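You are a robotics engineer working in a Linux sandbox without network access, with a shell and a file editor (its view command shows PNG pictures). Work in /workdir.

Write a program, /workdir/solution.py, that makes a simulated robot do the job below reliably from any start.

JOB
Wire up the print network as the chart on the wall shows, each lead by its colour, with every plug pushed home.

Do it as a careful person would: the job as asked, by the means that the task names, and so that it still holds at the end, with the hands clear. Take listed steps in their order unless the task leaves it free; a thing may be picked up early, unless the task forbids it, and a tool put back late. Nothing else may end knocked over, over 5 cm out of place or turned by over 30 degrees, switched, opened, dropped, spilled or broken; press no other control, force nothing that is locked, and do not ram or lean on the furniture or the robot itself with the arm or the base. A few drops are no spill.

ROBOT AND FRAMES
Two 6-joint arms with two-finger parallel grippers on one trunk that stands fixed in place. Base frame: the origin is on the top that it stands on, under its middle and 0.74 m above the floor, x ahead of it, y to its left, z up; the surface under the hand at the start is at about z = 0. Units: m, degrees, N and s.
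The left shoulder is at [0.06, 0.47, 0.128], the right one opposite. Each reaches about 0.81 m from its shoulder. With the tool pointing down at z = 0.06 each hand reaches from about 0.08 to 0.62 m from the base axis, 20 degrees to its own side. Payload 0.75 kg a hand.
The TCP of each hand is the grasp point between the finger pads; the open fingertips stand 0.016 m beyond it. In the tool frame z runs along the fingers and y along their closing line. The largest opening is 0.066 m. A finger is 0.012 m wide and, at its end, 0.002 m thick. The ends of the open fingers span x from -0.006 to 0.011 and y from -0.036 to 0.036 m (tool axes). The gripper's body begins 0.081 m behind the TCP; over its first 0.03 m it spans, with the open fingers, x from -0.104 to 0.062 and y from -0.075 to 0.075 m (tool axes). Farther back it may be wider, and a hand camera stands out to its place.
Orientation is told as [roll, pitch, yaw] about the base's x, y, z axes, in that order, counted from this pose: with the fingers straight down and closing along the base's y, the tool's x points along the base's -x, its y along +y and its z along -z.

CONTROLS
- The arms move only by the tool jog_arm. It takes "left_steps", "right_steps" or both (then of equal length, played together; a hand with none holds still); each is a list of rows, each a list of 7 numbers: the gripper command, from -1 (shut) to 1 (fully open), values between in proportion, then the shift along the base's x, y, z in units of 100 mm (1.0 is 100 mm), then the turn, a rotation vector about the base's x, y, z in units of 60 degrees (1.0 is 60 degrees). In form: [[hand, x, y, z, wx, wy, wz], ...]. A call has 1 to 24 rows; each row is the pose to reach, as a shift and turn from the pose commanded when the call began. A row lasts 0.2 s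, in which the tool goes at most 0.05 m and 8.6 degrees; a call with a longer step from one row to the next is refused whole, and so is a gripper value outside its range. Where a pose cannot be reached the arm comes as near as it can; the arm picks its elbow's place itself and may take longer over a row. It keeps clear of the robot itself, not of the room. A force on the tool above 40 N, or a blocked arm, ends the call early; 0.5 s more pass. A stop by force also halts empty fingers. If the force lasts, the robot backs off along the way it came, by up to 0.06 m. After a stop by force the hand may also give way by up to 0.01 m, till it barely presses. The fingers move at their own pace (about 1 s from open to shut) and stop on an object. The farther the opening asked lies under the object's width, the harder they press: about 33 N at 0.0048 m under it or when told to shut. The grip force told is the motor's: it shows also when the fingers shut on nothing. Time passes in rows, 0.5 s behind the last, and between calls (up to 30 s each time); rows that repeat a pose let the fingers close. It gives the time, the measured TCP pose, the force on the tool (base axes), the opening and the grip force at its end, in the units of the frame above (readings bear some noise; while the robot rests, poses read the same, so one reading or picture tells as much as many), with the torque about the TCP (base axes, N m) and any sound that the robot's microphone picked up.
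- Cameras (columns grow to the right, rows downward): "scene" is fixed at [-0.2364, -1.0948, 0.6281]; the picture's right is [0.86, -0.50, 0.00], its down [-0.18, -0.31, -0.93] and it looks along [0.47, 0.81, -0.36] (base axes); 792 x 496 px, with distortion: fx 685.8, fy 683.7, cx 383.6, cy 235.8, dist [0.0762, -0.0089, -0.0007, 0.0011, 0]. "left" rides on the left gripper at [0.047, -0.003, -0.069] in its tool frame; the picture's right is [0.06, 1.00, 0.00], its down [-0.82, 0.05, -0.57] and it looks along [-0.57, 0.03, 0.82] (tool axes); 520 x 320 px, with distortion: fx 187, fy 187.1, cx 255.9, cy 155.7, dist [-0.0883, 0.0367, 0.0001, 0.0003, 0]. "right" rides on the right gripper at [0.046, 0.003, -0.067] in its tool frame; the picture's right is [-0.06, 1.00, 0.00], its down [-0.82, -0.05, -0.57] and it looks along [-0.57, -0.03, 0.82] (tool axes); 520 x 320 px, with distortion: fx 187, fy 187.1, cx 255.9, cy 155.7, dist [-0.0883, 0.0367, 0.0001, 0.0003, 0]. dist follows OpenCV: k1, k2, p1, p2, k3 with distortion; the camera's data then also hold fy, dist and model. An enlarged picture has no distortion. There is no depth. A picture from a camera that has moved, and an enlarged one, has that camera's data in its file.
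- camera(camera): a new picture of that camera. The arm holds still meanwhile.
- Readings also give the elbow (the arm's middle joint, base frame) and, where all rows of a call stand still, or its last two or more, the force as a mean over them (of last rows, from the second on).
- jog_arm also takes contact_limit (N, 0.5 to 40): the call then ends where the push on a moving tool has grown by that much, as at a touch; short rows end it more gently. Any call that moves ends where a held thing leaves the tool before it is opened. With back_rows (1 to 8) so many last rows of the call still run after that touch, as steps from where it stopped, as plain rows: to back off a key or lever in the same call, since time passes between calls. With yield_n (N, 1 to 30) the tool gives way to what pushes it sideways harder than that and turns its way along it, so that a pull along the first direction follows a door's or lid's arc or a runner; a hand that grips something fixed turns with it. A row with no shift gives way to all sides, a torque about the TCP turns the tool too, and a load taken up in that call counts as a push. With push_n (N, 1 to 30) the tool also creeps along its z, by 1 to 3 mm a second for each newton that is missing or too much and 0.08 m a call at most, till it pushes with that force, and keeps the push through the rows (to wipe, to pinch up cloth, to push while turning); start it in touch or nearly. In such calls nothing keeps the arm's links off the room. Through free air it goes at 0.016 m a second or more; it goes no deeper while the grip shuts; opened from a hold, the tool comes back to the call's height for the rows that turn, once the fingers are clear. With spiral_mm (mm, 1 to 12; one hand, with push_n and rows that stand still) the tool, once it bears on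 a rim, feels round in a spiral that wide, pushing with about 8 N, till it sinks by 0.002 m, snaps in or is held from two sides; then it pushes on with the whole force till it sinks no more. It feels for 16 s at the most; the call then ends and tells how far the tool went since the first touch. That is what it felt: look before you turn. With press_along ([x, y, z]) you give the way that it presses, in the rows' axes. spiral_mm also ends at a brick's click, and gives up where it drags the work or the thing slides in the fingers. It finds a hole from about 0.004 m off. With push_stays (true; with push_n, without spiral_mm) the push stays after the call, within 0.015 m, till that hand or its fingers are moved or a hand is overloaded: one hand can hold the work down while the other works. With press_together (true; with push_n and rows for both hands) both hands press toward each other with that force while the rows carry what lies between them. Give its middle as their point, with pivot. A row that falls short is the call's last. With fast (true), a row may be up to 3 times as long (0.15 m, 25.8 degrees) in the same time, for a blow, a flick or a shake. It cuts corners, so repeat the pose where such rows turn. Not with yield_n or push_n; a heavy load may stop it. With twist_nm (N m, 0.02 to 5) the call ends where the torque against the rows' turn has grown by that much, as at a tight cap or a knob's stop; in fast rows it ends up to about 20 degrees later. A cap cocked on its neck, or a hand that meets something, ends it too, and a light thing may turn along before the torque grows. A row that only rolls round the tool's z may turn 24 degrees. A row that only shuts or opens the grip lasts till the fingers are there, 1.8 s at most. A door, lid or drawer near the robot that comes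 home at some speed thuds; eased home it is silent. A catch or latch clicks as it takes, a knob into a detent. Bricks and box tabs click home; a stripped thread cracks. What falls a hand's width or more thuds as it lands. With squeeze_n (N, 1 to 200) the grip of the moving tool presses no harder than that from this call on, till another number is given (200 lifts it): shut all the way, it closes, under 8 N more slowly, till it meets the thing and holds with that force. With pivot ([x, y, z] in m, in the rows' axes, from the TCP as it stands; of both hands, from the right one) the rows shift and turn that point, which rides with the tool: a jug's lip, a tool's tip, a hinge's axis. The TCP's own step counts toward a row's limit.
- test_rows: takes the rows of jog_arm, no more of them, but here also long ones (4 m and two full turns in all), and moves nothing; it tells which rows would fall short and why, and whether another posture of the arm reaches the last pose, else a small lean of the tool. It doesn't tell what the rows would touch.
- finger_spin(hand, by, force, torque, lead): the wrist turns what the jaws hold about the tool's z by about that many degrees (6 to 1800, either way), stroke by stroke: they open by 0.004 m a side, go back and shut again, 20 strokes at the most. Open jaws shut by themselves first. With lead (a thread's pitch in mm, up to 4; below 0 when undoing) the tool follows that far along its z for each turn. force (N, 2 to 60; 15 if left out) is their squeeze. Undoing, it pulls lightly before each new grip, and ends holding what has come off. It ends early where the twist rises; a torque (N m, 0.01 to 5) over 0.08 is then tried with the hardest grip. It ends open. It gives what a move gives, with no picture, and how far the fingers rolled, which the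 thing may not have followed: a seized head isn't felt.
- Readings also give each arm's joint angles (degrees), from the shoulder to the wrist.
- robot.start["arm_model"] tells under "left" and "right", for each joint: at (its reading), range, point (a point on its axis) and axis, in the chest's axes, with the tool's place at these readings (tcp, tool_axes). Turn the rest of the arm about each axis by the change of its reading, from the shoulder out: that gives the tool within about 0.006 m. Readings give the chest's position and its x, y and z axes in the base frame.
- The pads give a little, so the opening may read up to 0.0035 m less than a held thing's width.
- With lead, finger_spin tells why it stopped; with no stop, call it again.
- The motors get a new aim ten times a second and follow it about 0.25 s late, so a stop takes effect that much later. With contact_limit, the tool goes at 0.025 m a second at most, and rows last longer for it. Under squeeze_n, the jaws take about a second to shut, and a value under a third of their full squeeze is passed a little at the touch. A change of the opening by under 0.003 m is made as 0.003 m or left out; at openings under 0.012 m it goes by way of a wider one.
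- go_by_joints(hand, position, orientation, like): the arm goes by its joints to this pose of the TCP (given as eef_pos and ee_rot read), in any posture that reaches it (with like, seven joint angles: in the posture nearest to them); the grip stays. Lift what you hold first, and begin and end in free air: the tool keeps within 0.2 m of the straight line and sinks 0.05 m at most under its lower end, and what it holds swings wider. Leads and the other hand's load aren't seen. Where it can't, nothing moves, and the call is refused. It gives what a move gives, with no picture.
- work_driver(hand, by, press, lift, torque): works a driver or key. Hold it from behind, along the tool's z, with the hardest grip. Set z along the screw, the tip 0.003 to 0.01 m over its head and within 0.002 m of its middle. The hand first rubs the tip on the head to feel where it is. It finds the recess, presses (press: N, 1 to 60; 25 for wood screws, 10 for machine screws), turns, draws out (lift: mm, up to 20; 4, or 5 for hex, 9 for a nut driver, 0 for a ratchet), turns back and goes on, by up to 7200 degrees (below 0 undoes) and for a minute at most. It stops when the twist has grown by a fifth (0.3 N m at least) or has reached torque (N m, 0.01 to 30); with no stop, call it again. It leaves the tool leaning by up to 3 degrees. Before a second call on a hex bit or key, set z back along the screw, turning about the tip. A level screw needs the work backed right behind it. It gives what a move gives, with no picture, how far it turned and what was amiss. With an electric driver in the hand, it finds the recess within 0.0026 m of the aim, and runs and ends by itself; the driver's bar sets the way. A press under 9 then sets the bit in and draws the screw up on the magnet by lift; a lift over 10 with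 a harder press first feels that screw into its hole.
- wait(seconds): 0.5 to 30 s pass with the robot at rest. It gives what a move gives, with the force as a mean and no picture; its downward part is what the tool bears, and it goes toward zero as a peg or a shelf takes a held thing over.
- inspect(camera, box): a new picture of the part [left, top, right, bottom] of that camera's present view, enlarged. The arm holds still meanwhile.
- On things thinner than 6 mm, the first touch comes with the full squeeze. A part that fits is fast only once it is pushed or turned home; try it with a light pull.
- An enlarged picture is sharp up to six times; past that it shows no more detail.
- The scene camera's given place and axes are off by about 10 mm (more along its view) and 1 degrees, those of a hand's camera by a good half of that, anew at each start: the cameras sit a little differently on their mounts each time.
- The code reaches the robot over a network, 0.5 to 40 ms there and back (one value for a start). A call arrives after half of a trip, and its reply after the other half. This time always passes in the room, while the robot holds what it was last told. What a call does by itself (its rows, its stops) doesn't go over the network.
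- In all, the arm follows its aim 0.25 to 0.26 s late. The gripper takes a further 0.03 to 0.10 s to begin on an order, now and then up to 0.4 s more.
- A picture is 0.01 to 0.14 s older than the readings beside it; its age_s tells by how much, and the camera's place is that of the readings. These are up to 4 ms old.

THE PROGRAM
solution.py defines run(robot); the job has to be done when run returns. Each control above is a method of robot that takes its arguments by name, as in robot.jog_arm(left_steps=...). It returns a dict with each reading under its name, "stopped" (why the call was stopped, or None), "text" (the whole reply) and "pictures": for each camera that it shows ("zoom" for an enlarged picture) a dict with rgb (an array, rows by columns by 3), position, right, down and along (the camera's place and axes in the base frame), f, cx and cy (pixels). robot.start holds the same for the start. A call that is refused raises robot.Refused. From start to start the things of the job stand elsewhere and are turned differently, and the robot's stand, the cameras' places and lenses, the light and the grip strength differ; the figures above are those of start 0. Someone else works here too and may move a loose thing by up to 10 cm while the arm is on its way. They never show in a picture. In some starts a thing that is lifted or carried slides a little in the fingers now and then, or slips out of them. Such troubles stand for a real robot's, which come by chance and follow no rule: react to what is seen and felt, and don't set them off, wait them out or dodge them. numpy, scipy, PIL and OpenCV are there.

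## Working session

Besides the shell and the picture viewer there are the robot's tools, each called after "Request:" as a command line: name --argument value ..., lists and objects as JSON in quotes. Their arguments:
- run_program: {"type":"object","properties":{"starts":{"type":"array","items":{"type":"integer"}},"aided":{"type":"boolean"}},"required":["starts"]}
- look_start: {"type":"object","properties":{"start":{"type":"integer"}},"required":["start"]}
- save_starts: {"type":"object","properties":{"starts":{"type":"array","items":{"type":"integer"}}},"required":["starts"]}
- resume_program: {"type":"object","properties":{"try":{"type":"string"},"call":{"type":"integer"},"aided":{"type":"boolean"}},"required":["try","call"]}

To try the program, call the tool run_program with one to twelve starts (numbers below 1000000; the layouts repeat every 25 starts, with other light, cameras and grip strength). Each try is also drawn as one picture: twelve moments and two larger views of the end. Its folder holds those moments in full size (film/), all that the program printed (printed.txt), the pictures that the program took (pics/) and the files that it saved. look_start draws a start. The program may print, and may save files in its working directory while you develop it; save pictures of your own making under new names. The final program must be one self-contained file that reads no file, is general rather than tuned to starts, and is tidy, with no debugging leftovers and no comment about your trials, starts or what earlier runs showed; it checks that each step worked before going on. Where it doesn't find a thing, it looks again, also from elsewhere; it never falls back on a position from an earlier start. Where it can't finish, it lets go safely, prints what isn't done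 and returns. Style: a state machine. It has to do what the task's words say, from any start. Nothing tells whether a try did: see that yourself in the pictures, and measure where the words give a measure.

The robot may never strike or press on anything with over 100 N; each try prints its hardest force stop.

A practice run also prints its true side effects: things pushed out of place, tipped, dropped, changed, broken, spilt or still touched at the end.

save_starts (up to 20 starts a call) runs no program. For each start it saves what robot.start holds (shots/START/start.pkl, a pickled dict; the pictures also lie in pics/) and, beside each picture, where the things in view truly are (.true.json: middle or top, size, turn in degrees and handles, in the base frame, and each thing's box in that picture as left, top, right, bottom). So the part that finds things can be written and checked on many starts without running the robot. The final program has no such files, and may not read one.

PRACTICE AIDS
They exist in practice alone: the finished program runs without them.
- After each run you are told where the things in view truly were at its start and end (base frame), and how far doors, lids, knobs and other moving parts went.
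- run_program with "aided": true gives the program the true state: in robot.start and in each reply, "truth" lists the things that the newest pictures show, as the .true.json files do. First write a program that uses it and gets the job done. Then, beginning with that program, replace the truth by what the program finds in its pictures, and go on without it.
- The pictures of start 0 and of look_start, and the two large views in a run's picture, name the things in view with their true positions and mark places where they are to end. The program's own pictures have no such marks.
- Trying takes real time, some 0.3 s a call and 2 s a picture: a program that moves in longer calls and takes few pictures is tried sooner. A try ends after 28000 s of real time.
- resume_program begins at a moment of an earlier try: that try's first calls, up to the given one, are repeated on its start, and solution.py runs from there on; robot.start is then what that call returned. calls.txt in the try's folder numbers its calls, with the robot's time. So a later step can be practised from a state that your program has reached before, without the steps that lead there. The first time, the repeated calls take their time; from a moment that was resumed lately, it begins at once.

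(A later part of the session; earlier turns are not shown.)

```bash
cd /workdir && cat runs/024_start0/log.txt | cut -c1-220; cat shim.py; cat cfg.json
```

```text
  calibrate #0 t=None
    pic 0 marks 1607 1607 [60.9 13.6 -0.6 -0.8  1.   1.4] chi 2
    pic 1 marks 1285 1285 [ 0.2 -0.  -0.3 -0.1 -0.1  0. ] chi 0
    pic 2 marks 1203 1203 [-0.6 -0.2 -0.1 -0.1  0.1 -0.2] chi 0
    pic 3 marks 1400 1400 [-0.1  0.4  0.1 -0.1 -0.  -0.1] chi 0
    pic 4 marks 2024 2024 [55.9 11.3 -0.9  0.7  0.4  2.8] chi 2
    pic 5 marks 1456 1456 [ 0.5 -0.7 -0.2 -0.3  0.2  0. ] chi 0
    pic 6 marks 841 841 [-5.3 -0.5 -1.   0.2 -0.4 -0.1] chi 2
    pic 7 marks 1606 1606 [ 0.2 -0.1  0.1  0.  -0.1  0. ] chi 0
  read_chart #22 t=29.2
  survey #22 t=29.2
    pic 8 marks 1150 1150 [-0.8 -0.2  0.1  0.1  0.1  0.2] chi 1
    pic 9 marks 1426 1426 [-0.6  0.3  0.4  0.1 -0.1 -0. ] chi 1
    pic 10 marks 909 909 [-0.6  0.3  0.7 -0.   0.   0. ] chi 1
    pic 11 marks 825 825 [ 0.  -0.1 -0.4 -0.1  0.1 -0.1] chi 1
  loose red(-96,-260,-15;-110,-312,-15) ora(-29,-391,-39;-63,-434,-39) yel(-45,46,14;-59,98,14) gre(-44,-62,18;-56,-36,3) blu(-154,113,-1;-154,167,-1) bla(-103,365,22;-83,314,21) gre(-37,-149,-18;-54,-200,-18)
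  choose #31 t=43.6
== yellow GATEWAY WAN left 30 [-45.3  45.8   7.1  -0.1  -1.2  13.8]
  approach #31 t=43.6
    pic 12 marks 280 280 [-0.1 -0.5  0.3  0.  -0.  -0.1] chi 1
  grasp #34 t=48.1
  lift #39 t=52.7
    pic 13 marks 235 235 [ 0.6  0.  -0.2 -0.1 -0.1 -0. ] chi 1
    held [ 1.2 -0.2 -9.   0.3  1.4  0.6] 0.99166554 gap 13.8 33.2
  carry #41 t=54.6
  align #42 t=56.3
    #43 tip [-13.5  -0.1  -0.9  -0.    0.1   0.2] F [-4.   7.2  1.1] gap 13.8 
    pic 14 marks 469 469 [-0.1 -0.6 -0.4  0.1 -0.   0.2] chi 1
    held [ 1.1 -0.2 -8.9  0.3  1.7  0.6] 0.98574686 gap 13.8 33.3
    #45 tip [-7.4 -1.4 -0.1 -0.1  0.2 -0.1] F [-4.2  5.3  1.7] gap 13.8 
    #46 tip [-2.9 -1.6  0.2 -0.   0.1 -0.3] F [-4.   7.1  0.3] gap 13.8 
    #47 tip [-0.8 -0.5 -1.5  0.1 -0.2  0.1] F [-2.6  4.2  1. ] gap 13.8 
  enter #47 t=59.7
    #48 tip [ 4.8 -0.6 -0.1  1.7  1.2 -1. ] F [ 0.4 -0.1  0.6] gap 13.8 the left went: [0.0057, 0.0009, 0.0019] stopped in row 2 (left hand): it sank and bears again, or is held from two sides; 
  push #48 t=72.1
    #49 tip [ 5.2 -0.7 -0.4  0.4  0.3  0.7] F [-10.8  -0.9   7.4] gap 13.8 
    #50 tip [ 5.8 -0.6 -0.1  0.4  0.1  0.4] F [-14.9  -2.   -2.1] gap 13.8 
    #51 tip [ 6.2 -0.5 -0.1  0.4 -0.1  0.3] F [-23.8  -1.    3.6] gap 13.8 
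    #52 tip [ 7.  -0.7 -0.3  0.6 -0.2 -0.1] F [ 0.5 -1.3  0.1] gap 13.8 stopped in row 3 (left hand): the arm was blocked; 
    #53 tip [ 7.  -0.7 -0.2  0.6 -0.2 -0.1] F [ 0.6 -0.8 -0.7] gap 13.8 
  release #53 t=77.5
    pic 15 marks 740 740 [-0.1  0.4 -0.1 -0.  -0.2  0.1] chi 1
    SEATED GATEWAY WAN out 9.1 score 1.00
    pic 16 marks 933 933 [-0.3 -0.1  0.2 -0.   0.   0. ] chi 0
  loose red(-96,-260,-15;-110,-312,-15) ora(-29,-391,-39;-63,-434,-39) yel(-55,99,-0) gre(-44,-62,18;-56,-36,3) blu(-155,112,1;-155,166,0) bla(-83,314,21;-103,365,22) gre(-37,-149,-18;-54,-200,-18)
  choose #58 t=82.2
== orange POWER DC B right 30 [ -63.1 -433.8    8.1   -0.4   -1.6  -39.3]
  approach #58 t=82.2
    pic 17 marks 146 146 [-0.1  0.6 -0.5  0.1  0.2 -0. ] chi 2
  grasp #62 t=89.6
  lift #65 t=92.8
    pic 18 marks 254 254 [-0.2  0.4 -0.4 -0.   0.1  0.1] chi 1
    held [ 2.8  0.2 -9.2  0.   0.9 -0.6] 0.7717803 gap 12.8 33.7
  carry #67 t=94.6
  align #68 t=97.4
    #69 tip [-10.    0.5   2.3   0.   -0.3   0. ] F [-5.8 -1.7  1.1] gap 12.8 
    pic 19 marks 365 365 [-0.  -0.4 -0.6 -0.   0.1  0. ] chi 1
    held [ 2.7  0.3 -8.9  0.   1.5 -0.7] 0.81420726 gap 12.8 32.7
    #71 tip [-2.6 -0.7  2.  -0.1 -0.2 -0.2] F [-5.5 -1.4  1.5] gap 12.8 
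    #72 tip [ 0.1  0.2  1.1 -0.  -0.2 -0.1] F [-12.   -1.7   3.8] gap 12.8 
  enter #72 t=100.1
    #73 tip [ 7.4  0.3  0.5  0.2 -0.2  0.3] F [-0.1 -1.7 -0.3] gap 12.8 the right went: [0.0071, -0.0002, -0.0006] heard: snap stopped in row 2 (right hand): it sank and bears again, or is held from two sides; 
  push #73 t=106.3
    #74 tip [ 7.5  0.4  0.7  0.2 -0.1  0. ] F [-18.1  -1.8   3.2] gap 12.8 
    #75 tip [ 7.6  0.4  0.5  0.  -0.1 -0.4] F [-30.5  -2.7   9. ] gap 12.8 
    #76 tip [ 7.7  0.4  0.6  0.  -0.  -0.3] F [-32.6  -3.5   2.3] gap 12.8 
    #77 tip [ 8.5  0.5  1.2  0.1 -0.2 -0.1] F [-33.   -2.    0.8] gap 12.8 
    #78 tip [ 8.5  0.3  1.3 -0.1 -0.2 -0. ] F [0.3 0.  0.8] gap 12.8 
  release #78 t=111.8
    pic 20 marks 537 537 [ 0.3 -0.2 -0.1 -0.   0.   0. ] chi 0
    SEATED POWER DC B out 1.9 score 0.96
    pic 21 marks 953 953 [-0.3 -0.2 -0.3  0.  -0.   0. ] chi 0
  loose red(-96,-262,-15;-110,-314,-15) ora(-30,-392,-8) yel(-55,99,-0) gre(-44,-62,18;-56,-36,3) blu(-155,112,1;-155,166,0) bla(-83,314,21;-103,365,22) gre(-54,-200,-21;-37,-149,-18)
  choose #83 t=116.5
== blue COMPUTER LAN left 30 [-155.   165.8    8.2    0.1    0.7    0.5]
  approach #83 t=116.5
    pic 22 marks 0 0 [0. 0. 0. 0. 0. 0.] chi 0
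  grasp #87 t=122.0
  lift #90 t=125.2
    pic 23 marks 237 237 [ 0.2 -0.1 -0.1 -0.   0.  -0. ] chi 0
    held [ 3.5 -0.2 -8.9  0.4  2.   0.2] 0.8641975 gap 13.8 33.1
  carry #92 t=126.9
  align #93 t=128.7
    #94 tip [-14.4  -0.5  -0.   -0.2  -0.1   0.5] F [-4.4  5.3  0.3] gap 13.8 
    pic 24 marks 461 461 [-0.1 -0.1 -0.8  0.  -0.1 -0. ] chi 1
    held [ 3.2 -0.3 -8.5  0.3  2.1  0.1] 0.8641975 gap 13.8 33.0
    #96 tip [-8.   0.1 -1.3 -0.  -0.1 -0.6] F [-5.4  3.7  0.5] gap 13.8 
    #97 tip [-3.9  0.5 -0.  -0.4  0.2 -0.1] F [-5.1  3.7  0.6] gap 13.8 
    #98 tip [-1.1 -0.1 -0.6  0.3  0.3  0.2] F [-3.8  5.3  0.7] gap 13.8 
  enter #98 t=132.4
    #99 tip [ 5.8 -0.7  2.   2.7  2.7 -0.3] F [ 3.  -0.4 -2.1] gap 13.8 the left went: [0.0056, 0.0002, 0.0036] stopped in row 2 (left hand): it sank and bears again, or is held from two sides; 
  push #99 t=149.1
    #100 tip [ 9.8 -0.6  2.2  0.3 -0.2 -0.1] F [-5.2 -1.8  1.4] gap 13.8 heard: snap
    #101 tip [10.  -0.7  2.2  0.4 -0.3 -0.3] F [ 0.3 -2.2  0.4] gap 13.8 
  release #101 t=150.9
    pic 25 marks 799 799 [-0.1  0.4 -0.5  0.  -0.2  0.1] chi 2
    SEATED COMPUTER LAN out 3.9 score 0.92
    pic 26 marks 821 821 [-0.6  0.1  0.2  0.   0.1 -0.1] chi 1
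  loose red(-96,-262,-15;-110,-314,-15) ora(-30,-392,-8) yel(-52,100,3) gre(-56,-36,2;-43,-62,15) blu(-145,115,-26) bla(-103,365,21;-83,315,22) gre(-54,-200,-21;-37,-149,-18)
  choose #106 t=155.6
== blue GATEWAY LAN 1 left 30 [-145.2  114.7    8.7   -0.4   -0.8  -26. ]
  approach #106 t=155.6
    pic 27 marks 0 0 [0. 0. 0. 0. 0. 0.] chi 0
  grasp #109 t=159.5
  lift #113 t=163.3
    pic 28 marks 315 315 [ 0.9 -0.6 -0.3 -0.   0.   0. ] chi 2
    held [  1.7  -0.2 -11.3   0.7   2.1  -0.1] 1.0 gap 13.8 33.3
  carry #115 t=165.1
  align #116 t=167.5
    #117 tip [-12.8   1.2  -6.3   0.8   0.   -0.5] F [-4.2  7.7  1.1] gap 13.8 
    pic 29 marks 374 374 [ 0.1 -0.4 -0.   0.   0.1  0.1] chi 1
    held [  1.5  -0.2 -11.    0.9   2.    0.1] 0.93166894 gap 13.8 33.5
    #119 tip [-6.1 -0.8 -1.1  0.2 -0.1  0.2] F [-4.2  8.6 -0.6] gap 13.8 
    #120 tip [-3.8  0.2 -1.   0.1 -0.   0.3] F [-3.7  6.1  0.3] gap 13.8 
    #121 tip [-2.4 -1.   1.2  0.3  0.1 -0.2] F [-4.3  9.1  1.1] gap 13.8 
    #122 tip [-2.3  0.6 -7.2  0.8  0.9  0.2] F [-4.6  9.3 -0.2] gap 13.8 
    #123 tip [-0.4 -1.   1.7  0.7  0.2  1.4] F [-4.8 10.3 -0.1] gap 13.8 
  enter #123 t=172.6
    #124 tip [ 7.1 -0.5  1.7  3.3  1.5 -2.2] F [-13.7   3.3  -5. ] gap 13.8 the left went: [0.0065, 0.0018, 0.0013]
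    #125 tip [ 7.1 -0.6  1.6  3.2  1.6 -2.1] F [ 1.  -1.7  0.4] gap 13.8 stopped in row 1 (left hand): the force on the tool changed by as much as was asked; the commanded pose now lies on the row's line, as far along as
  push #125 t=190.9
    #126 tip [ 7.2 -0.3  1.9  0.3 -0.1  0. ] F [-10.   -3.9   6. ] gap 13.8 
    #127 tip [11.7 -0.5  2.1  0.1 -0.3 -0.6] F [-11.9  -4.5  -6.4] gap 13.8 heard: snap
    #128 tip [11.7 -0.5  1.8 -0.  -0.5 -0.4] F [ 1.  -1.9  0.3] gap 13.8 
  release #128 t=194.1
    pic 30 marks 820 820 [-0.2  0.1  0.1  0.  -0.2  0. ] chi 1
    SEATED GATEWAY LAN 1 out 3.3 score 0.58
    pic 31 marks 600 600 [ 0.3 -0.   0.2  0.1 -0.1 -0. ] chi 0
  loose red(-96,-262,-15;-110,-314,-15) ora(-30,-392,-8) yel(-52,100,3) gre(-55,-36,3;-44,-61,18) bla(-103,365,21;-83,315,22) gre(-54,-198,-17;-37,-149,-18)
  choose #133 t=198.8
== yellow MODEM OUT left 30 [-52.2  99.6   7.2   0.7  -0.9   3. ]
  approach #133 t=198.8
    pic 32 marks 174 174 [ 0.  -0.2 -0.3 -0.1  0.1  0.1] chi 0
  grasp #136 t=202.4
  lift #139 t=205.6
    pic 33 marks 178 178 [-0.  -0.2 -0.   0.  -0.   0. ] chi 0
    held [  3.1  -0.3 -10.1   0.2   2.2   0.2] 0.9259259 gap 13.8 33.7
  carry #141 t=207.4
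  align #142 t=208.8
    #143 tip [-13.7  -3.2   1.1  -0.2  -0.3  -0.2] F [-4.7  5.1  1. ] gap 13.8 
    pic 34 marks 373 373 [-0.  -0.3 -0.4  0.  -0.   0. ] chi 1
    held [  3.5  -0.2 -10.3   0.6   1.9   0.4] 0.9259259 gap 13.8 33.2
    #145 tip [-6.2 -1.   1.  -0.   0.1 -0.3] F [-4.3  5.2  1.3] gap 13.8 
    #146 tip [-1.8 -2.3  0.3 -0.5 -0.1  0.1] F [-5.2  5.4  1.3] gap 13.8 
    #147 tip [-2.  -1.7  0.  -0.2  0.1  0. ] F [-4.9  5.5 -1.1] gap 13.8 
    #148 tip [-1.3 -0.1  0.3 -0.   0.1  0.4] F [-1.6  3.1  0.4] gap 13.8 
  enter #148 t=213.0
    #149 tip [ 7.  -0.3  0.8  3.9  2.5  0.4] F [ 0.8 -3.5  1. ] gap 13.8 the left went: [0.005, -0.0006, 0.0018] stopped in row 2 (left hand): it sank and bears again, or is held from two sides; 
  push #149 t=227.2
    #150 tip [ 7.5 -0.9  1.   0.3  0.2 -0.4] F [-11.   -1.7   6.9] gap 13.8 
    #151 tip [ 8.  -0.9  1.1  0.  -0.  -0.1] F [-18.8  -0.2   3.3] gap 13.8 
    #152 tip [11.8 -0.3  1.7  0.4 -0.5 -1. ] F [-21.    1.9  -5.8] gap 13.8 heard: snap
    #153 tip [11.8 -0.3  1.4  0.4 -0.5 -1. ] F [-0.6  1.4 -2. ] gap 13.8 
  release #153 t=231.3
    pic 35 marks 420 420 [ 0.   0.  -0.1  0.1 -0.1  0.1] chi 0
    SEATED MODEM OUT out 2.5 score 0.95
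    pic 36 marks 649 649 [-0.2 -0.  -0.2 -0.  -0.  -0.1] chi 0
  loose red(-96,-262,-15;-110,-314,-15) ora(-30,-392,-8) gre(-55,-35,2;-53,-64,18) bla(-103,365,21;-83,315,22) gre(-54,-198,-17;-37,-149,-18)
  choose #158 t=236.1
== black COMPUTER USB left 30 [-82.8 314.8   4.7   2.5  -0.5  21.6]
  approach #158 t=236.1
    pic 37 marks 0 0 [0. 0. 0. 0. 0. 0.] chi 0
  grasp #161 t=240.0
  lift #164 t=243.2
    pic 38 marks 228 228 [ 0.3  0.  -0.6 -0.1  0.1  0. ] chi 1
    held [  5.5   0.1 -13.4  -0.4   8.8   0. ] 0.6991853 gap 14.7 33.2
  carry #166 t=244.9
  align #167 t=246.8
    #168 tip [-12.3   0.2  -0.4   0.1   0.2   0.1] F [-4.   4.2  1.7] gap 14.7 
    pic 39 marks 498 498 [ 0.3  0.2 -0.3  0.  -0.1 -0. ] chi 1
    held [  5.3   0.  -11.2   0.1  -4.1  -1.1] 0.4753944 gap 14.7 32.6
    #170 tip [ -3.7 -27.1  13.4  -6.1  -2.9  -3.7] F [-5.8  3.8 -0.6] gap 14.7 
    #171 tip [-0.3  0.4  3.1  0.  -0.2  0.2] F [-5.2  5.3 -0.8] gap 14.7 
  enter #171 t=250.3
    #172 tip [ 7.6 -3.2  1.2  1.3  1.1  0.2] F [-10.4   1.2   6.2] gap 14.7 the left went: [0.005, -0.0026, 0.0007]
    #173 tip [ 7.4 -4.  -1.5  1.1  1.1  0.4] F [ 6.5 -4.4 -1.9] gap 14.7 stopped in row 2 (left hand): the force on the tool changed by as much as was asked; the commanded pose now lies on the row's line, as far along as
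  push #173 t=268.5
    #174 tip [ 7.3 -3.9 -1.8 -0.  -0.2  0.2] F [-8.6 -2.8  1.6] gap 14.7 
    #175 tip [ 8.8 -3.9 -0.7 -0.2 -0.6  0.1] F [-17.2  -1.7   5.3] gap 15.0 
    #176 tip [19.5 -2.7  6.7 -0.8 -2.3 -0.4] F [-12.5  -0.1  -1.9] gap 15.0 
    #177 tip [20.4 -2.8  8.2 -0.3 -1.2 -1.2] F [-31.5   1.9  -9.6] gap 15.0 
    #178 tip [20.4 -0.4  9.8 -0.8 -1.6 -0.8] F [ 5.5 -3.7 -3.2] gap 14.7 
  release #178 t=274.1
    pic 40 marks 611 611 [-0.3  0.2 -0.4  0.1  0.   0.1] chi 1
    SEATED COMPUTER USB out 8.2 score 0.14
    pic 41 marks 466 466 [-0.1  0.3 -0.1 -0.1  0.1  0.1] chi 1
  loose red(-96,-262,-15;-110,-314,-15) ora(-30,-392,-8) gre(-55,-35,2;-53,-64,18) bla(-93,367,56) gre(-54,-198,-17;-37,-149,-18)
  choose #183 t=278.8
== black DISK USB left 30 [-93.4 366.9   5.7  -2.1   0.2  56.1]
  approach #183 t=278.8
    pic 42 marks 0 0 [ 0.  0.  0.  0.  0. -0.] chi 0
  grasp #186 t=283.6
  lift #191 t=288.2
    pic 43 marks 0 0 [ 0.  0.  0.  0.  0. -0.] chi 0
    held [  2.5  -0.1 -11.8   0.2   0.1  -0.1] 1.0 gap 14.7 32.4
  carry #193 t=290.0
  align #194 t=293.4
    #195 tip [-11.2  -0.5   0.5  -0.2   0.1   0.2] F [-6.4  1.1  1. ] gap 14.7 
    pic 44 marks 261 261 [ 0.2  0.4 -0.9  0.   0.1 -0. ] chi 2
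    held [  3.1   0.  -11.4   0.3  -6.3  -0.2] 0.6277004 gap 14.7 33.5
    #197 tip [-4.1 -9.3  2.9 -2.1 -0.4 -1.6] F [-6.5  1.  -1.5] gap 14.7 
    #198 tip [-0.7 -0.7  0.3 -0.2 -0.2  0.2] F [-6.5  2.8 -0.7] gap 14.7 
  enter #198 t=296.4
    #199 tip [ 1.5 -1.2 -1.6  1.5  1.9  0.1] F [-12.9   4.2  -4. ] gap 14.7 the left went: [0.0005, -0.0006, -0.0001]
    #200 tip [ 1.7 -1.1 -1.5  1.3  1.9  0.2] F [ 1.3 -0.1  0.8] gap 14.7 stopped in row 2 (left hand): the force on the tool changed by as much as was asked; the commanded pose now lies on the row's line, as far along as
  push #200 t=314.6
    #201 tip [ 1.9 -2.2 -4.4  0.7  0.6 -0.4] F [-10.8  -1.7   5.3] gap 14.7 
    #202 tip [ 2.  -2.  -4.7  0.6  0.4 -0.1] F [-28.    1.5  11.1] gap 14.7 
    #203 tip [ 2.  -2.  -5.2  0.5  0.1 -0.1] F [-33.6   1.6  10.4] gap 14.7 
    #204 tip [ 1.7 -2.3 -5.7  0.3  0.2 -0.3] F [ 1.4 -1.5  0.4] gap 14.7 stopped in row 3 (left hand): the force on the tool passed its limit at 40 N (the readings are from after the stop); 
    #205 tip [ 1.6 -2.2 -5.7  0.3  0.2 -0.3] F [ 1.4 -1.  -0.5] gap 14.7 
  release #205 t=319.9
    pic 45 marks 236 236 [-0.3  0.3 -0.2 -0.  -0.  -0.1] chi 1
    SEATED DISK USB out 4.2 score 0.09
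    pic 46 marks 325 325 [-0.2 -0.1 -0.3 -0.   0.   0.1] chi 0
  loose red(-96,-262,-15;-110,-314,-15) ora(-30,-392,-8) gre(-55,-35,2;-53,-64,18) gre(-54,-198,-17;-37,-149,-18)
  choose #210 t=324.6
== orange LABEL PRINTER DC IN right 35 [ -29.9 -391.7    7.8   -0.5   -1.7   -7.8]
  approach #210 t=324.6
    pic 47 marks 241 241 [ 0.3  0.4 -0.3 -0.1  0.1 -0.1] chi 1
  grasp #214 t=329.6
  lift #217 t=332.6
    pic 48 marks 249 249 [-0.3  0.3 -0.1 -0.   0.   0. ] chi 0
    held [ 3.   0.1 -9.9 -0.1  0.9 -0.2] 0.75 gap 13.1 33.2
  carry #219 t=334.5
  align #220 t=336.2
    #221 tip [-13.4   0.4  -0.2  -0.2   0.    0.2] F [-5.2 -3.3  1.6] gap 13.1 
    pic 49 marks 297 297 [ 0.3 -0.  -0.2 -0.  -0.  -0.1] chi 1
    held [ 1.5  0.2 -9.5 -0.1 -0.2  0. ] 0.77159244 gap 13.1 33.1
    #223 tip [-7.   0.5  0.7  0.4 -0.4 -0. ] F [-5.8 -3.1 -0.2] gap 13.1 
    #224 tip [-4.5 -0.  -0.9  0.2  0.1 -0.2] F [-5.6 -2.1  0.2] gap 13.1 
    #225 tip [-3.2  0.9 -0.9  0.2  0.2 -0.3] F [-10.9  -5.8   4. ] gap 13.1 
    #226 tip [-3.1  1.1 -1.  -0.1  0.2  0.1] F [-11.3  -4.2   3.3] gap 13.1 
    #227 tip [-3.1  1.2 -1.  -0.4  0.2  0.5] F [-14.   -4.7   3.2] gap 13.1 
    #228 tip [-3.1  1.1 -1.  -0.5 -0.  -0. ] F [-15.2  -5.4   2.2] gap 13.1 
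    #229 tip [-3.1  1.3 -0.9 -0.5  0.1  0. ] F [-18.2  -5.4   1.2] gap 13.1 
    #230 tip [-3.1  1.3 -1.  -0.5  0.2 -0.1] F [-16.7  -2.3   2.3] gap 13.1 
  enter #230 t=343.4
    #231 tip [ 2.4  0.2 -0.2 -0.4  0.1 -0.9] F [-19.4  -7.1   2.7] gap 13.1 the right went: [0.0056, -0.0005, 0.0009]
    #232 tip [ 3.3  0.3 -1.4 -0.4  0.1 -1.1] F [3.8 3.9 0.9] gap 13.1 stopped in row 2 (right hand): the force on the tool changed by as much as was asked; the commanded pose now lies on the row's line, as far along as t
  push #232 t=361.1
    #233 tip [ 3.3  0.5 -1.4 -0.2  0.4 -0.8] F [-16.4  -0.5   4.7] gap 13.1 
    #234 tip [ 3.3  0.6 -1.3  0.1  0.2 -0.1] F [-20.    1.5   2.9] gap 13.1 
    #235 tip [ 4.2  0.8 -1.  -0.3  0.1  0.6] F [-17.9   0.7  -3.6] gap 13.1 
    #236 tip [ 6.6  0.6  0.4 -0.2 -0.2  0.8] F [-22.5  -0.4  -5.4] gap 13.1 heard: snap
    #237 tip [ 6.7  0.2  0.3 -0.1 -0.2  0.7] F [ 8.9  3.1 -5.9] gap 12.8 
  release #237 t=366.4
    pic 50 marks 692 692 [-0.1 -0.   0.2  0.   0.   0. ] chi 0
    SEATED LABEL PRINTER DC IN out 5.9 score 0.87
    pic 51 marks 1044 1044 [-0.  -0.1 -0.1  0.1 -0.1 -0. ] chi 0
  loose red(-110,-313,-15;-96,-261,-16) gre(-55,-35,2;-53,-64,18) gre(-38,-149,-16;-54,-199,-20)
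  choose #242 t=372.0
== red POWER DC A right 30 [-110.3 -312.8    8.5   -0.6   -0.7  -15.5]
  approach #242 t=372.0
    pic 52 marks 0 0 [0. 0. 0. 0. 0. 0.] chi 0
  grasp #245 t=375.2
  lift #250 t=380.0
    pic 53 marks 123 123 [ 0.   0.1 -0.2  0.1  0.  -0. ] chi 0
    held [ 3.7  0.1 -9.1  0.  -0.1 -0.3] 0.7285595 gap 12.8 33.2
  carry #252 t=381.8
  align #253 t=384.0
    #254 tip [-12.1  -1.   -0.5  -0.4  -0.   -0.2] F [-5.2 -1.9  1.6] gap 12.8 
    pic 54 marks 323 323 [-0.1  0.1 -0.3 -0.1 -0.  -0. ] chi 0
    held [ 3.7  0.2 -9.1  0.1  1.3 -0.6] 0.8808877 gap 12.8 33.4
    #256 tip [-7.4  0.5 -1.6  0.1  0.5  0.1] F [-4.1 -0.9  1.7] gap 12.8 
    #257 tip [-1.6 -0.2  0.2  0.1 -0.2 -0.4] F [-5.8 -2.3  1. ] gap 12.8 
  enter #257 t=386.9
    #258 tip [ 6.9  0.2 -0.2 -0.1 -0.2  0.2] F [-0.9 -1.9 -0.2] gap 12.8 the right went: [0.0077, -0.0003, -0.0002] heard: snap stopped in row 2 (right hand): it sank and bears again, or is held from two sides; 
  push #258 t=394.0
    #259 tip [ 7.1  0.2 -0.1  0.1  0.2  0.1] F [-14.2  -3.1  -2.2] gap 12.8 
    #260 tip [ 7.9  0.2 -0.1  0.1  0.1  0.1] F [-22.2  -2.8  -1.1] gap 12.8 
    #261 tip [8.1 0.3 0.  0.1 0.1 0.1] F [-30.4  -2.1   3.9] gap 12.8 
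    #262 tip [ 9.2  0.3  1.1  0.2 -0.3 -0.2] F [-36.5  -2.5   3.6] gap 12.8 
    #263 tip [ 9.1  0.2  1.   0.3 -0.2 -0.1] F [ 8.1  2.6 -0.6] gap 12.8 
  release #263 t=399.2
    pic 55 marks 523 523 [ 0.1  0.  -0.1 -0.   0.  -0. ] chi 0
    SEATED POWER DC A out 1.2 score 0.99
    pic 56 marks 889 889 [-0.3  0.   0.1  0.1 -0.  -0. ] chi 0
  loose red(-90,-260,39) gre(-55,-35,2;-53,-64,18) gre(-37,-148,-16;-54,-199,-20)
  choose #268 t=405.0
== grey LABEL PRINTER USB right 30 [ -54.  -199.2    5.     0.2    1.   -20. ]
  approach #268 t=405.0
    pic 57 marks 386 386 [ 0.2  0.6  0.2  0.1 -0.  -0.1] chi 1
  grasp #271 t=408.6
  lift #276 t=413.2
    pic 58 marks 398 398 [-0.  -0.1  0.3  0.1 -0.   0. ] chi 1
    held [  1.    0.1 -11.6  -0.5  -0.6  -0.4] 0.7626104 gap 14.7 33.1
  carry #278 t=415.2
  align #279 t=417.2
    #280 tip [-12.3   1.3   1.3   0.6  -0.1   0.3] F [-5.  -4.8  1. ] gap 14.7 
    pic 59 marks 299 299 [ 0.4 -0.2  0.1  0.   0.  -0. ] chi 0
    held [  0.2   0.2 -11.1  -0.5   0.4  -0.4] 0.62925214 gap 14.7 33.4
    #282 tip [-5.7 -0.  -0.3 -0.1 -0.1  0.1] F [-4.5 -2.5  2.8] gap 14.7 
    #283 tip [-1.2 -0.5 -0.  -0.1 -0.2 -0.1] F [-4.  -3.3  0.6] gap 14.7 
  enter #283 t=419.9
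    #284 tip [7.3 0.3 0.3 0.2 0.3 0.6] F [0.9 0.6 0.3] gap 14.7 the right went: [0.0052, -0.0005, 0.0003] stopped in row 2 (right hand): it sank and bears again, or is held from two sides; 
  push #284 t=432.6
    #285 tip [7.8 0.4 0.4 0.1 0.  0.4] F [-13.9  -5.1  -0.4] gap 14.7 heard: snap
    #286 tip [ 7.9 -0.   0.3 -0.   0.   0.5] F [-1.2 -0.6  2.7] gap 14.7 
  release #286 t=434.5
    pic 60 marks 646 646 [-0.2  0.1  0.2  0.   0.1 -0. ] chi 1
    SEATED LABEL PRINTER USB out 2.3 score 0.90
    pic 61 marks 1162 1162 [-0.  -0.5  0.2  0.1 -0.   0.1] chi 1
  loose red(-90,-259,39) gre(-56,-36,3;-44,-62,18) gre(-37,-153,23)
  choose #291 t=439.2
== grey PRINT SERVER USB right 30 [ -37.2 -153.2    5.4   -0.5    1.1   22.8]
  approach #291 t=439.2
    pic 62 marks 507 507 [ 0.   0.3  0.4  0.  -0.1  0. ] chi 1
  grasp #294 t=442.8
  lift #298 t=446.6
    pic 63 marks 775 775 [ 0.2  0.   0.1 -0.  -0.1 -0. ] chi 0
    held [  0.9   0.1 -14.3   0.9  -0.   -0.3] 0.8475195 gap 14.7 33.2
  carry #300 t=448.5
  align #301 t=450.4
    #302 tip [-13.4   0.7  -1.1   0.   -0.1   0.1] F [-4.4 -5.9  1.2] gap 14.7 
    pic 64 marks 657 657 [ 0.1  0.4 -0.  -0.  -0.  -0.1] chi 1
    held [  2.   -0.3 -15.2   0.6  -1.1  -0.4] 0.815778 gap 14.7 33.0
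    #304 tip [-5.6  1.  -1.2 -0.  -0.3  0. ] F [-5.  -5.7  1. ] gap 14.7 
    #305 tip [-3.3  3.1 -2.2  0.   0.4  0.3] F [-4.8 -6.7 -0.2] gap 14.7 
    #306 tip [-0.4  2.   2.2 -0.3 -0.1 -0.5] F [-4.4 -6.2  0.1] gap 14.7 
  enter #306 t=453.8
    #307 tip [ 2.   5.3  0.9 -1.   1.5  2.1] F [-14.9  -3.2   0. ] gap 14.7 the right went: [0.0005, -0.0005, 0.0005]
    #308 tip [ 1.6  5.   0.5 -0.9  1.7  2.2] F [-2.2 -2.  -2.1] gap 14.7 stopped in row 1 (right hand): the force on the tool changed by as much as was asked; the commanded pose now lies on the row's line, as far along a
  push #308 t=472.3
    #309 tip [ 2.2  5.1  1.4  0.  -0.  -0.1] F [-11.   -2.1   3.1] gap 14.7 
    #310 tip [ 2.1  5.5  1.5 -0.3 -0.   0.4] F [-24.3  -9.4  -2.3] gap 14.7 
    #311 tip [ 2.1  5.7  1.5 -0.2 -0.1  0.2] F [-26.3  -1.3   0.2] gap 14.7 
    #312 tip [ 1.8  5.1  0.9 -0.4 -0.   0.3] F [-3.  -4.9 -1.4] gap 14.7 stopped in row 3 (right hand): the arm was blocked; 
    #313 tip [ 1.6  5.1  1.  -0.4  0.1  0.2] F [-3.2 -5.3 -1.2] gap 14.7 
  release #313 t=477.8
    pic 65 marks 1026 1026 [-0.1  0.1  0.3  0.  -0.  -0. ] chi 0
    SEATED PRINT SERVER USB out 6.0 score -0.02
    pic 66 marks 1086 1086 [-0.4 -0.1  0.1  0.1 -0.1  0.1] chi 1
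  loose red(-89,-259,38) gre(-44,-62,18;-56,-36,3)
  choose #318 t=482.3
== red PRINT SERVER DC IN right 25 [ -89.4 -258.7    7.4   -0.1    1.1   38.4]
  approach #318 t=482.3
    pic 67 marks 0 0 [ 0.  0.  0. -0. -0. -0.] chi 0
Traceback (most recent call last):
  File "solution.py", line 981, in travel
    return self.move(goal, opening=opening, rest=1)
           ~~~~~~~~~^^^^^^^^^^^^^^^^^^^^^^^^^^^^^^^
  File "solution.py", line 937, in move
    aims = self.plan(goals, stride) or [self.aim]
           ~~~~~~~~~^^^^^^^^^^^^^^^
  File "solution.py", line 904, in plan
    raise Unreachable
<run_path>.Unreachable

During handling of the above exception, another exception occurred:

Traceback (most recent call last):
  File "solution.py", line 1414, in run
    job.run(state)
    ~~~~~~~^^^^^^^
  File "solution.py", line 1112, in run
    state = self.step(state)
  File "solution.py", line 1403, in <lambda>
    if hasattr(Job,'step'): Job.step=lambda j,s:_step(j,s)
                                                ~~~~~^^^^^
  File "solution.py", line 1402, in _step
    _dump(job,n); return state()
                         ~~~~~^^
  File "solution.py", line 1249, in approach
    arm.travel(shifted(hover, [0, 0, 0.04]), PICK_OPENING)
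    ~~~~~~~~~~^^^^^^^^^^^^^^^^^^^^^^^^^^^^^^^^^^^^^^^^^^^^
  File "solution.py", line 983, in travel
    return self.move(middle, goal, opening=opening, rest=1)
           ~~~~~~~~~^^^^^^^^^^^^^^^^^^^^^^^^^^^^^^^^^^^^^^^
  File "solution.py", line 937, in move
    aims = self.plan(goals, stride) or [self.aim]
           ~~~~~~~~~^^^^^^^^^^^^^^^
  File "solution.py", line 904, in plan
    raise Unreachable
<run_path>.Unreachable
END 486.4 321 seated 11
# ---- development shim: logging and checkpoints
import pickle,traceback,os,sys,json,copy
np.set_printoptions(precision=1,suppress=True,linewidth=200)
_CFG=json.load(open('/workdir/cfg.json'))
_U=np.r_[[1e3]*3,[1/DEG]*3]; _LOG=[]; _S=dict(calls=0,state='',job=None); _F=None
def _p(*a): print(*a,file=_F,flush=True)
def _e(T): return np.r_[T[:3,3]*1e3,Rotation.from_matrix(T[:3,:3]).as_euler('xyz',degrees=True)]
class _Robot:
    def __init__(s,r): s.r=r; s.start=r.start; s.Refused=r.Refused
    def __getattr__(s,n):
        f=getattr(s.r,n)
        def g(**k):
            _S['calls']+=1; r=f(**k); _S['t']=r.get('t',_S.get('t')); return r
        return g
def _wrap(cls,name,after):
    f=getattr(cls,name)
    def g(s,*a,**k):
        r=f(s,*a,**k); after(s,r,*a,**k); return r
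    setattr(cls,name,g)
def _look(a,V,*x,**k):
    P=V.picture; t=_S['job'].task
    _LOG.append(dict(rgb=np.uint8(P.rgb),f=P.f,cx=P.centre[0],cy=P.centre[1],right=[1,0,0],down=[0,1,0],along=[0,0,1],position=[0,0,0],tag=_S['state'],hand=a.hand,cam=a.camera,tool=a.tool,gap=a.gap,tic=a.calibration.tool_in_camera,row=a.calibration.row(),fits=[],seated=[SOCKETS.index(s) for s in _S['job'].seated],
        task=t and dict(colour=t.colour,kind=t.kind,held=t.held,plug=t.plug,socket=t.socket and SOCKETS.index(t.socket)),truth=a.reply.get('truth')))
    _p('    pic',len(_LOG)-1,'marks',V.landmarks,_S.pop('loc',''))
_wrap(Arm,'look',_look)
def _loc(s,r,P,prior,S,h):
    d=between(prior,r[0]); _S['loc']='%d %s chi %.0f'%(len(r[2]),d*_U,d@np.linalg.solve(S,d))
_wrap(Fronts,'locate',_loc)
def _ref(V,r,colour,kind,*a,**k):
    if _LOG: _LOG[-1]['fits'].append((colour,kind,r[0]))
_wrap(View,'refine',_ref)
def _play(a,r,aims,touching=False,**k):
    t=_S['job'].task; h=a.hand
    ex=[l.replace('the commanded pose is now the measured one','').replace('tool went since the first touch','went') for l in a.reply['text'].split('\n') if l and not l.startswith(('left_','right_','chest','t:','left joints','right joints','stops so far'))]
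    if _S['state'] in ('align','enter','push','feel') or r or ex or _S['state'] in _CFG.get('trace',()):
        pos='tip %s'%_e(a.tool@t.held@frame(origin=(BODY/2+t.shape.nose_length,0,0))).__sub__(np.r_[t.socket.pose[:3,3]*1e3,0,0,0]) if t and t.held is not None and t.socket else 'tool %s'%(a.tool[:3,3]*1e3)
        _p('    #%d'%_S['calls'],pos,'F',a.reading('force'),'gap %.1f'%(a.gap*1e3),' '.join(ex)[:230])
_wrap(Arm,'play',_play)
_wrap(Job,'measure_held',lambda j,r,*a,**k:_p('    held',_e(frame(tilted(j.task.tilt))@j.task.held),r,'gap %.1f'%(j.task.arm.gap*1e3),j.task.arm.reading('grasp_force')))
_wrap(Job,'measure_seated',lambda j,r,v,s:_p('    SEATED',s.name,'out %.1f score %.2f'%(r[0]*1e3,r[1])))
def _name(s): return getattr(s,'__name__',None)
def _dump(job,state):
    for a in (job.left,job.right): a.robot,a._r=None,a.reply; a.reply={k:v for k,v in a.reply.items() if k!='pictures'}
    try: b=_pk(job)
    finally:
        for a in (job.left,job.right): a.robot=_S['robot']; a.reply=a.__dict__.pop('_r')
    open('ck/%d.pkl'%_S['calls'],'wb').write(pickle.dumps((b,state)))
def _pk(job):
    import io
    class Pk(pickle.Pickler):
        def persistent_id(s,o):
            if isinstance(o,Socket): return ('S',SOCKETS.index(o))
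            if isinstance(o,type) and o.__name__ in globals() and globals()[o.__name__] is o and o.__module__==Job.__module__: return ('C',o.__name__)
        def reducer_override(s,o):
            if type(o).__module__==Job.__module__ and not isinstance(o,type) and hasattr(o,'__dict__') and not callable(o):
                return object.__new__,(type(o),),{k:v for k,v in o.__dict__.items() if k!='_r'}
            return NotImplemented
    f=io.BytesIO(); Pk(f).dump(job); return f.getvalue()
def _unpk(b):
    import io
    class Un(pickle.Unpickler):
        def persistent_load(s,i): return SOCKETS[i[1]] if i[0]=='S' else globals()[i[1]]
    return Un(io.BytesIO(b)).load()
class _Done(BaseException): pass
def _step(job,state):
    n=_name(state); _S['state']=n; t=job.task
    if n=='choose' and len(job.seated)>=_CFG.get('limit',99): raise _Done
    if n=='approach': _p('==',t.colour,t.socket and t.socket.name,t.arm.hand,t.tilt,_e(t.plug))
    if n=='choose': _p('  loose',' '.join('%s(%s)'%(c[:3],';'.join('%.0f,%.0f,%.0f'%tuple(_e(p)[[0,1,5]]) for p in v)) for c,v in job.loose.items() if v))
    _p('  %s #%d t=%s'%(n,_S['calls'],_S.get('t')))
    _dump(job,n); return state()
if hasattr(Job,'step'): Job.step=lambda j,s:_step(j,s)
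def run(robot):
    global _F
    _F=open('log.txt','w'); os.makedirs('ck',exist_ok=True); R=_S['robot']=_Robot(robot)
    try:
        if 'arm_model' in robot.start: job=_S['job']=Job(R); state=job.calibrate
        else:
            d,c=_CFG['resume']; b,n=pickle.load(open(f'/workdir/runs/{d}/ck/{c}.pkl','rb')); job=_S['job']=_unpk(b); _S['calls']=c
            for k,v in Job(_Robot(type('R',(),dict(start=pickle.load(open('/workdir/shots/0/start.pkl','rb')),Refused=None))())).__dict__.items(): job.__dict__.setdefault(k,v)
            for a in (job.left,job.right): a.robot=R
            state=getattr(job,_CFG.get('state',n))
        job.run(state)
    except _Done: pass
    except Exception: traceback.print_exc(file=_F)
    _p('END',_S.get('t'),_S['calls'],'seated',len(job.seated)); pickle.dump((_LOG,{}),open('pics.pkl','wb'))
{"limit":14}
```

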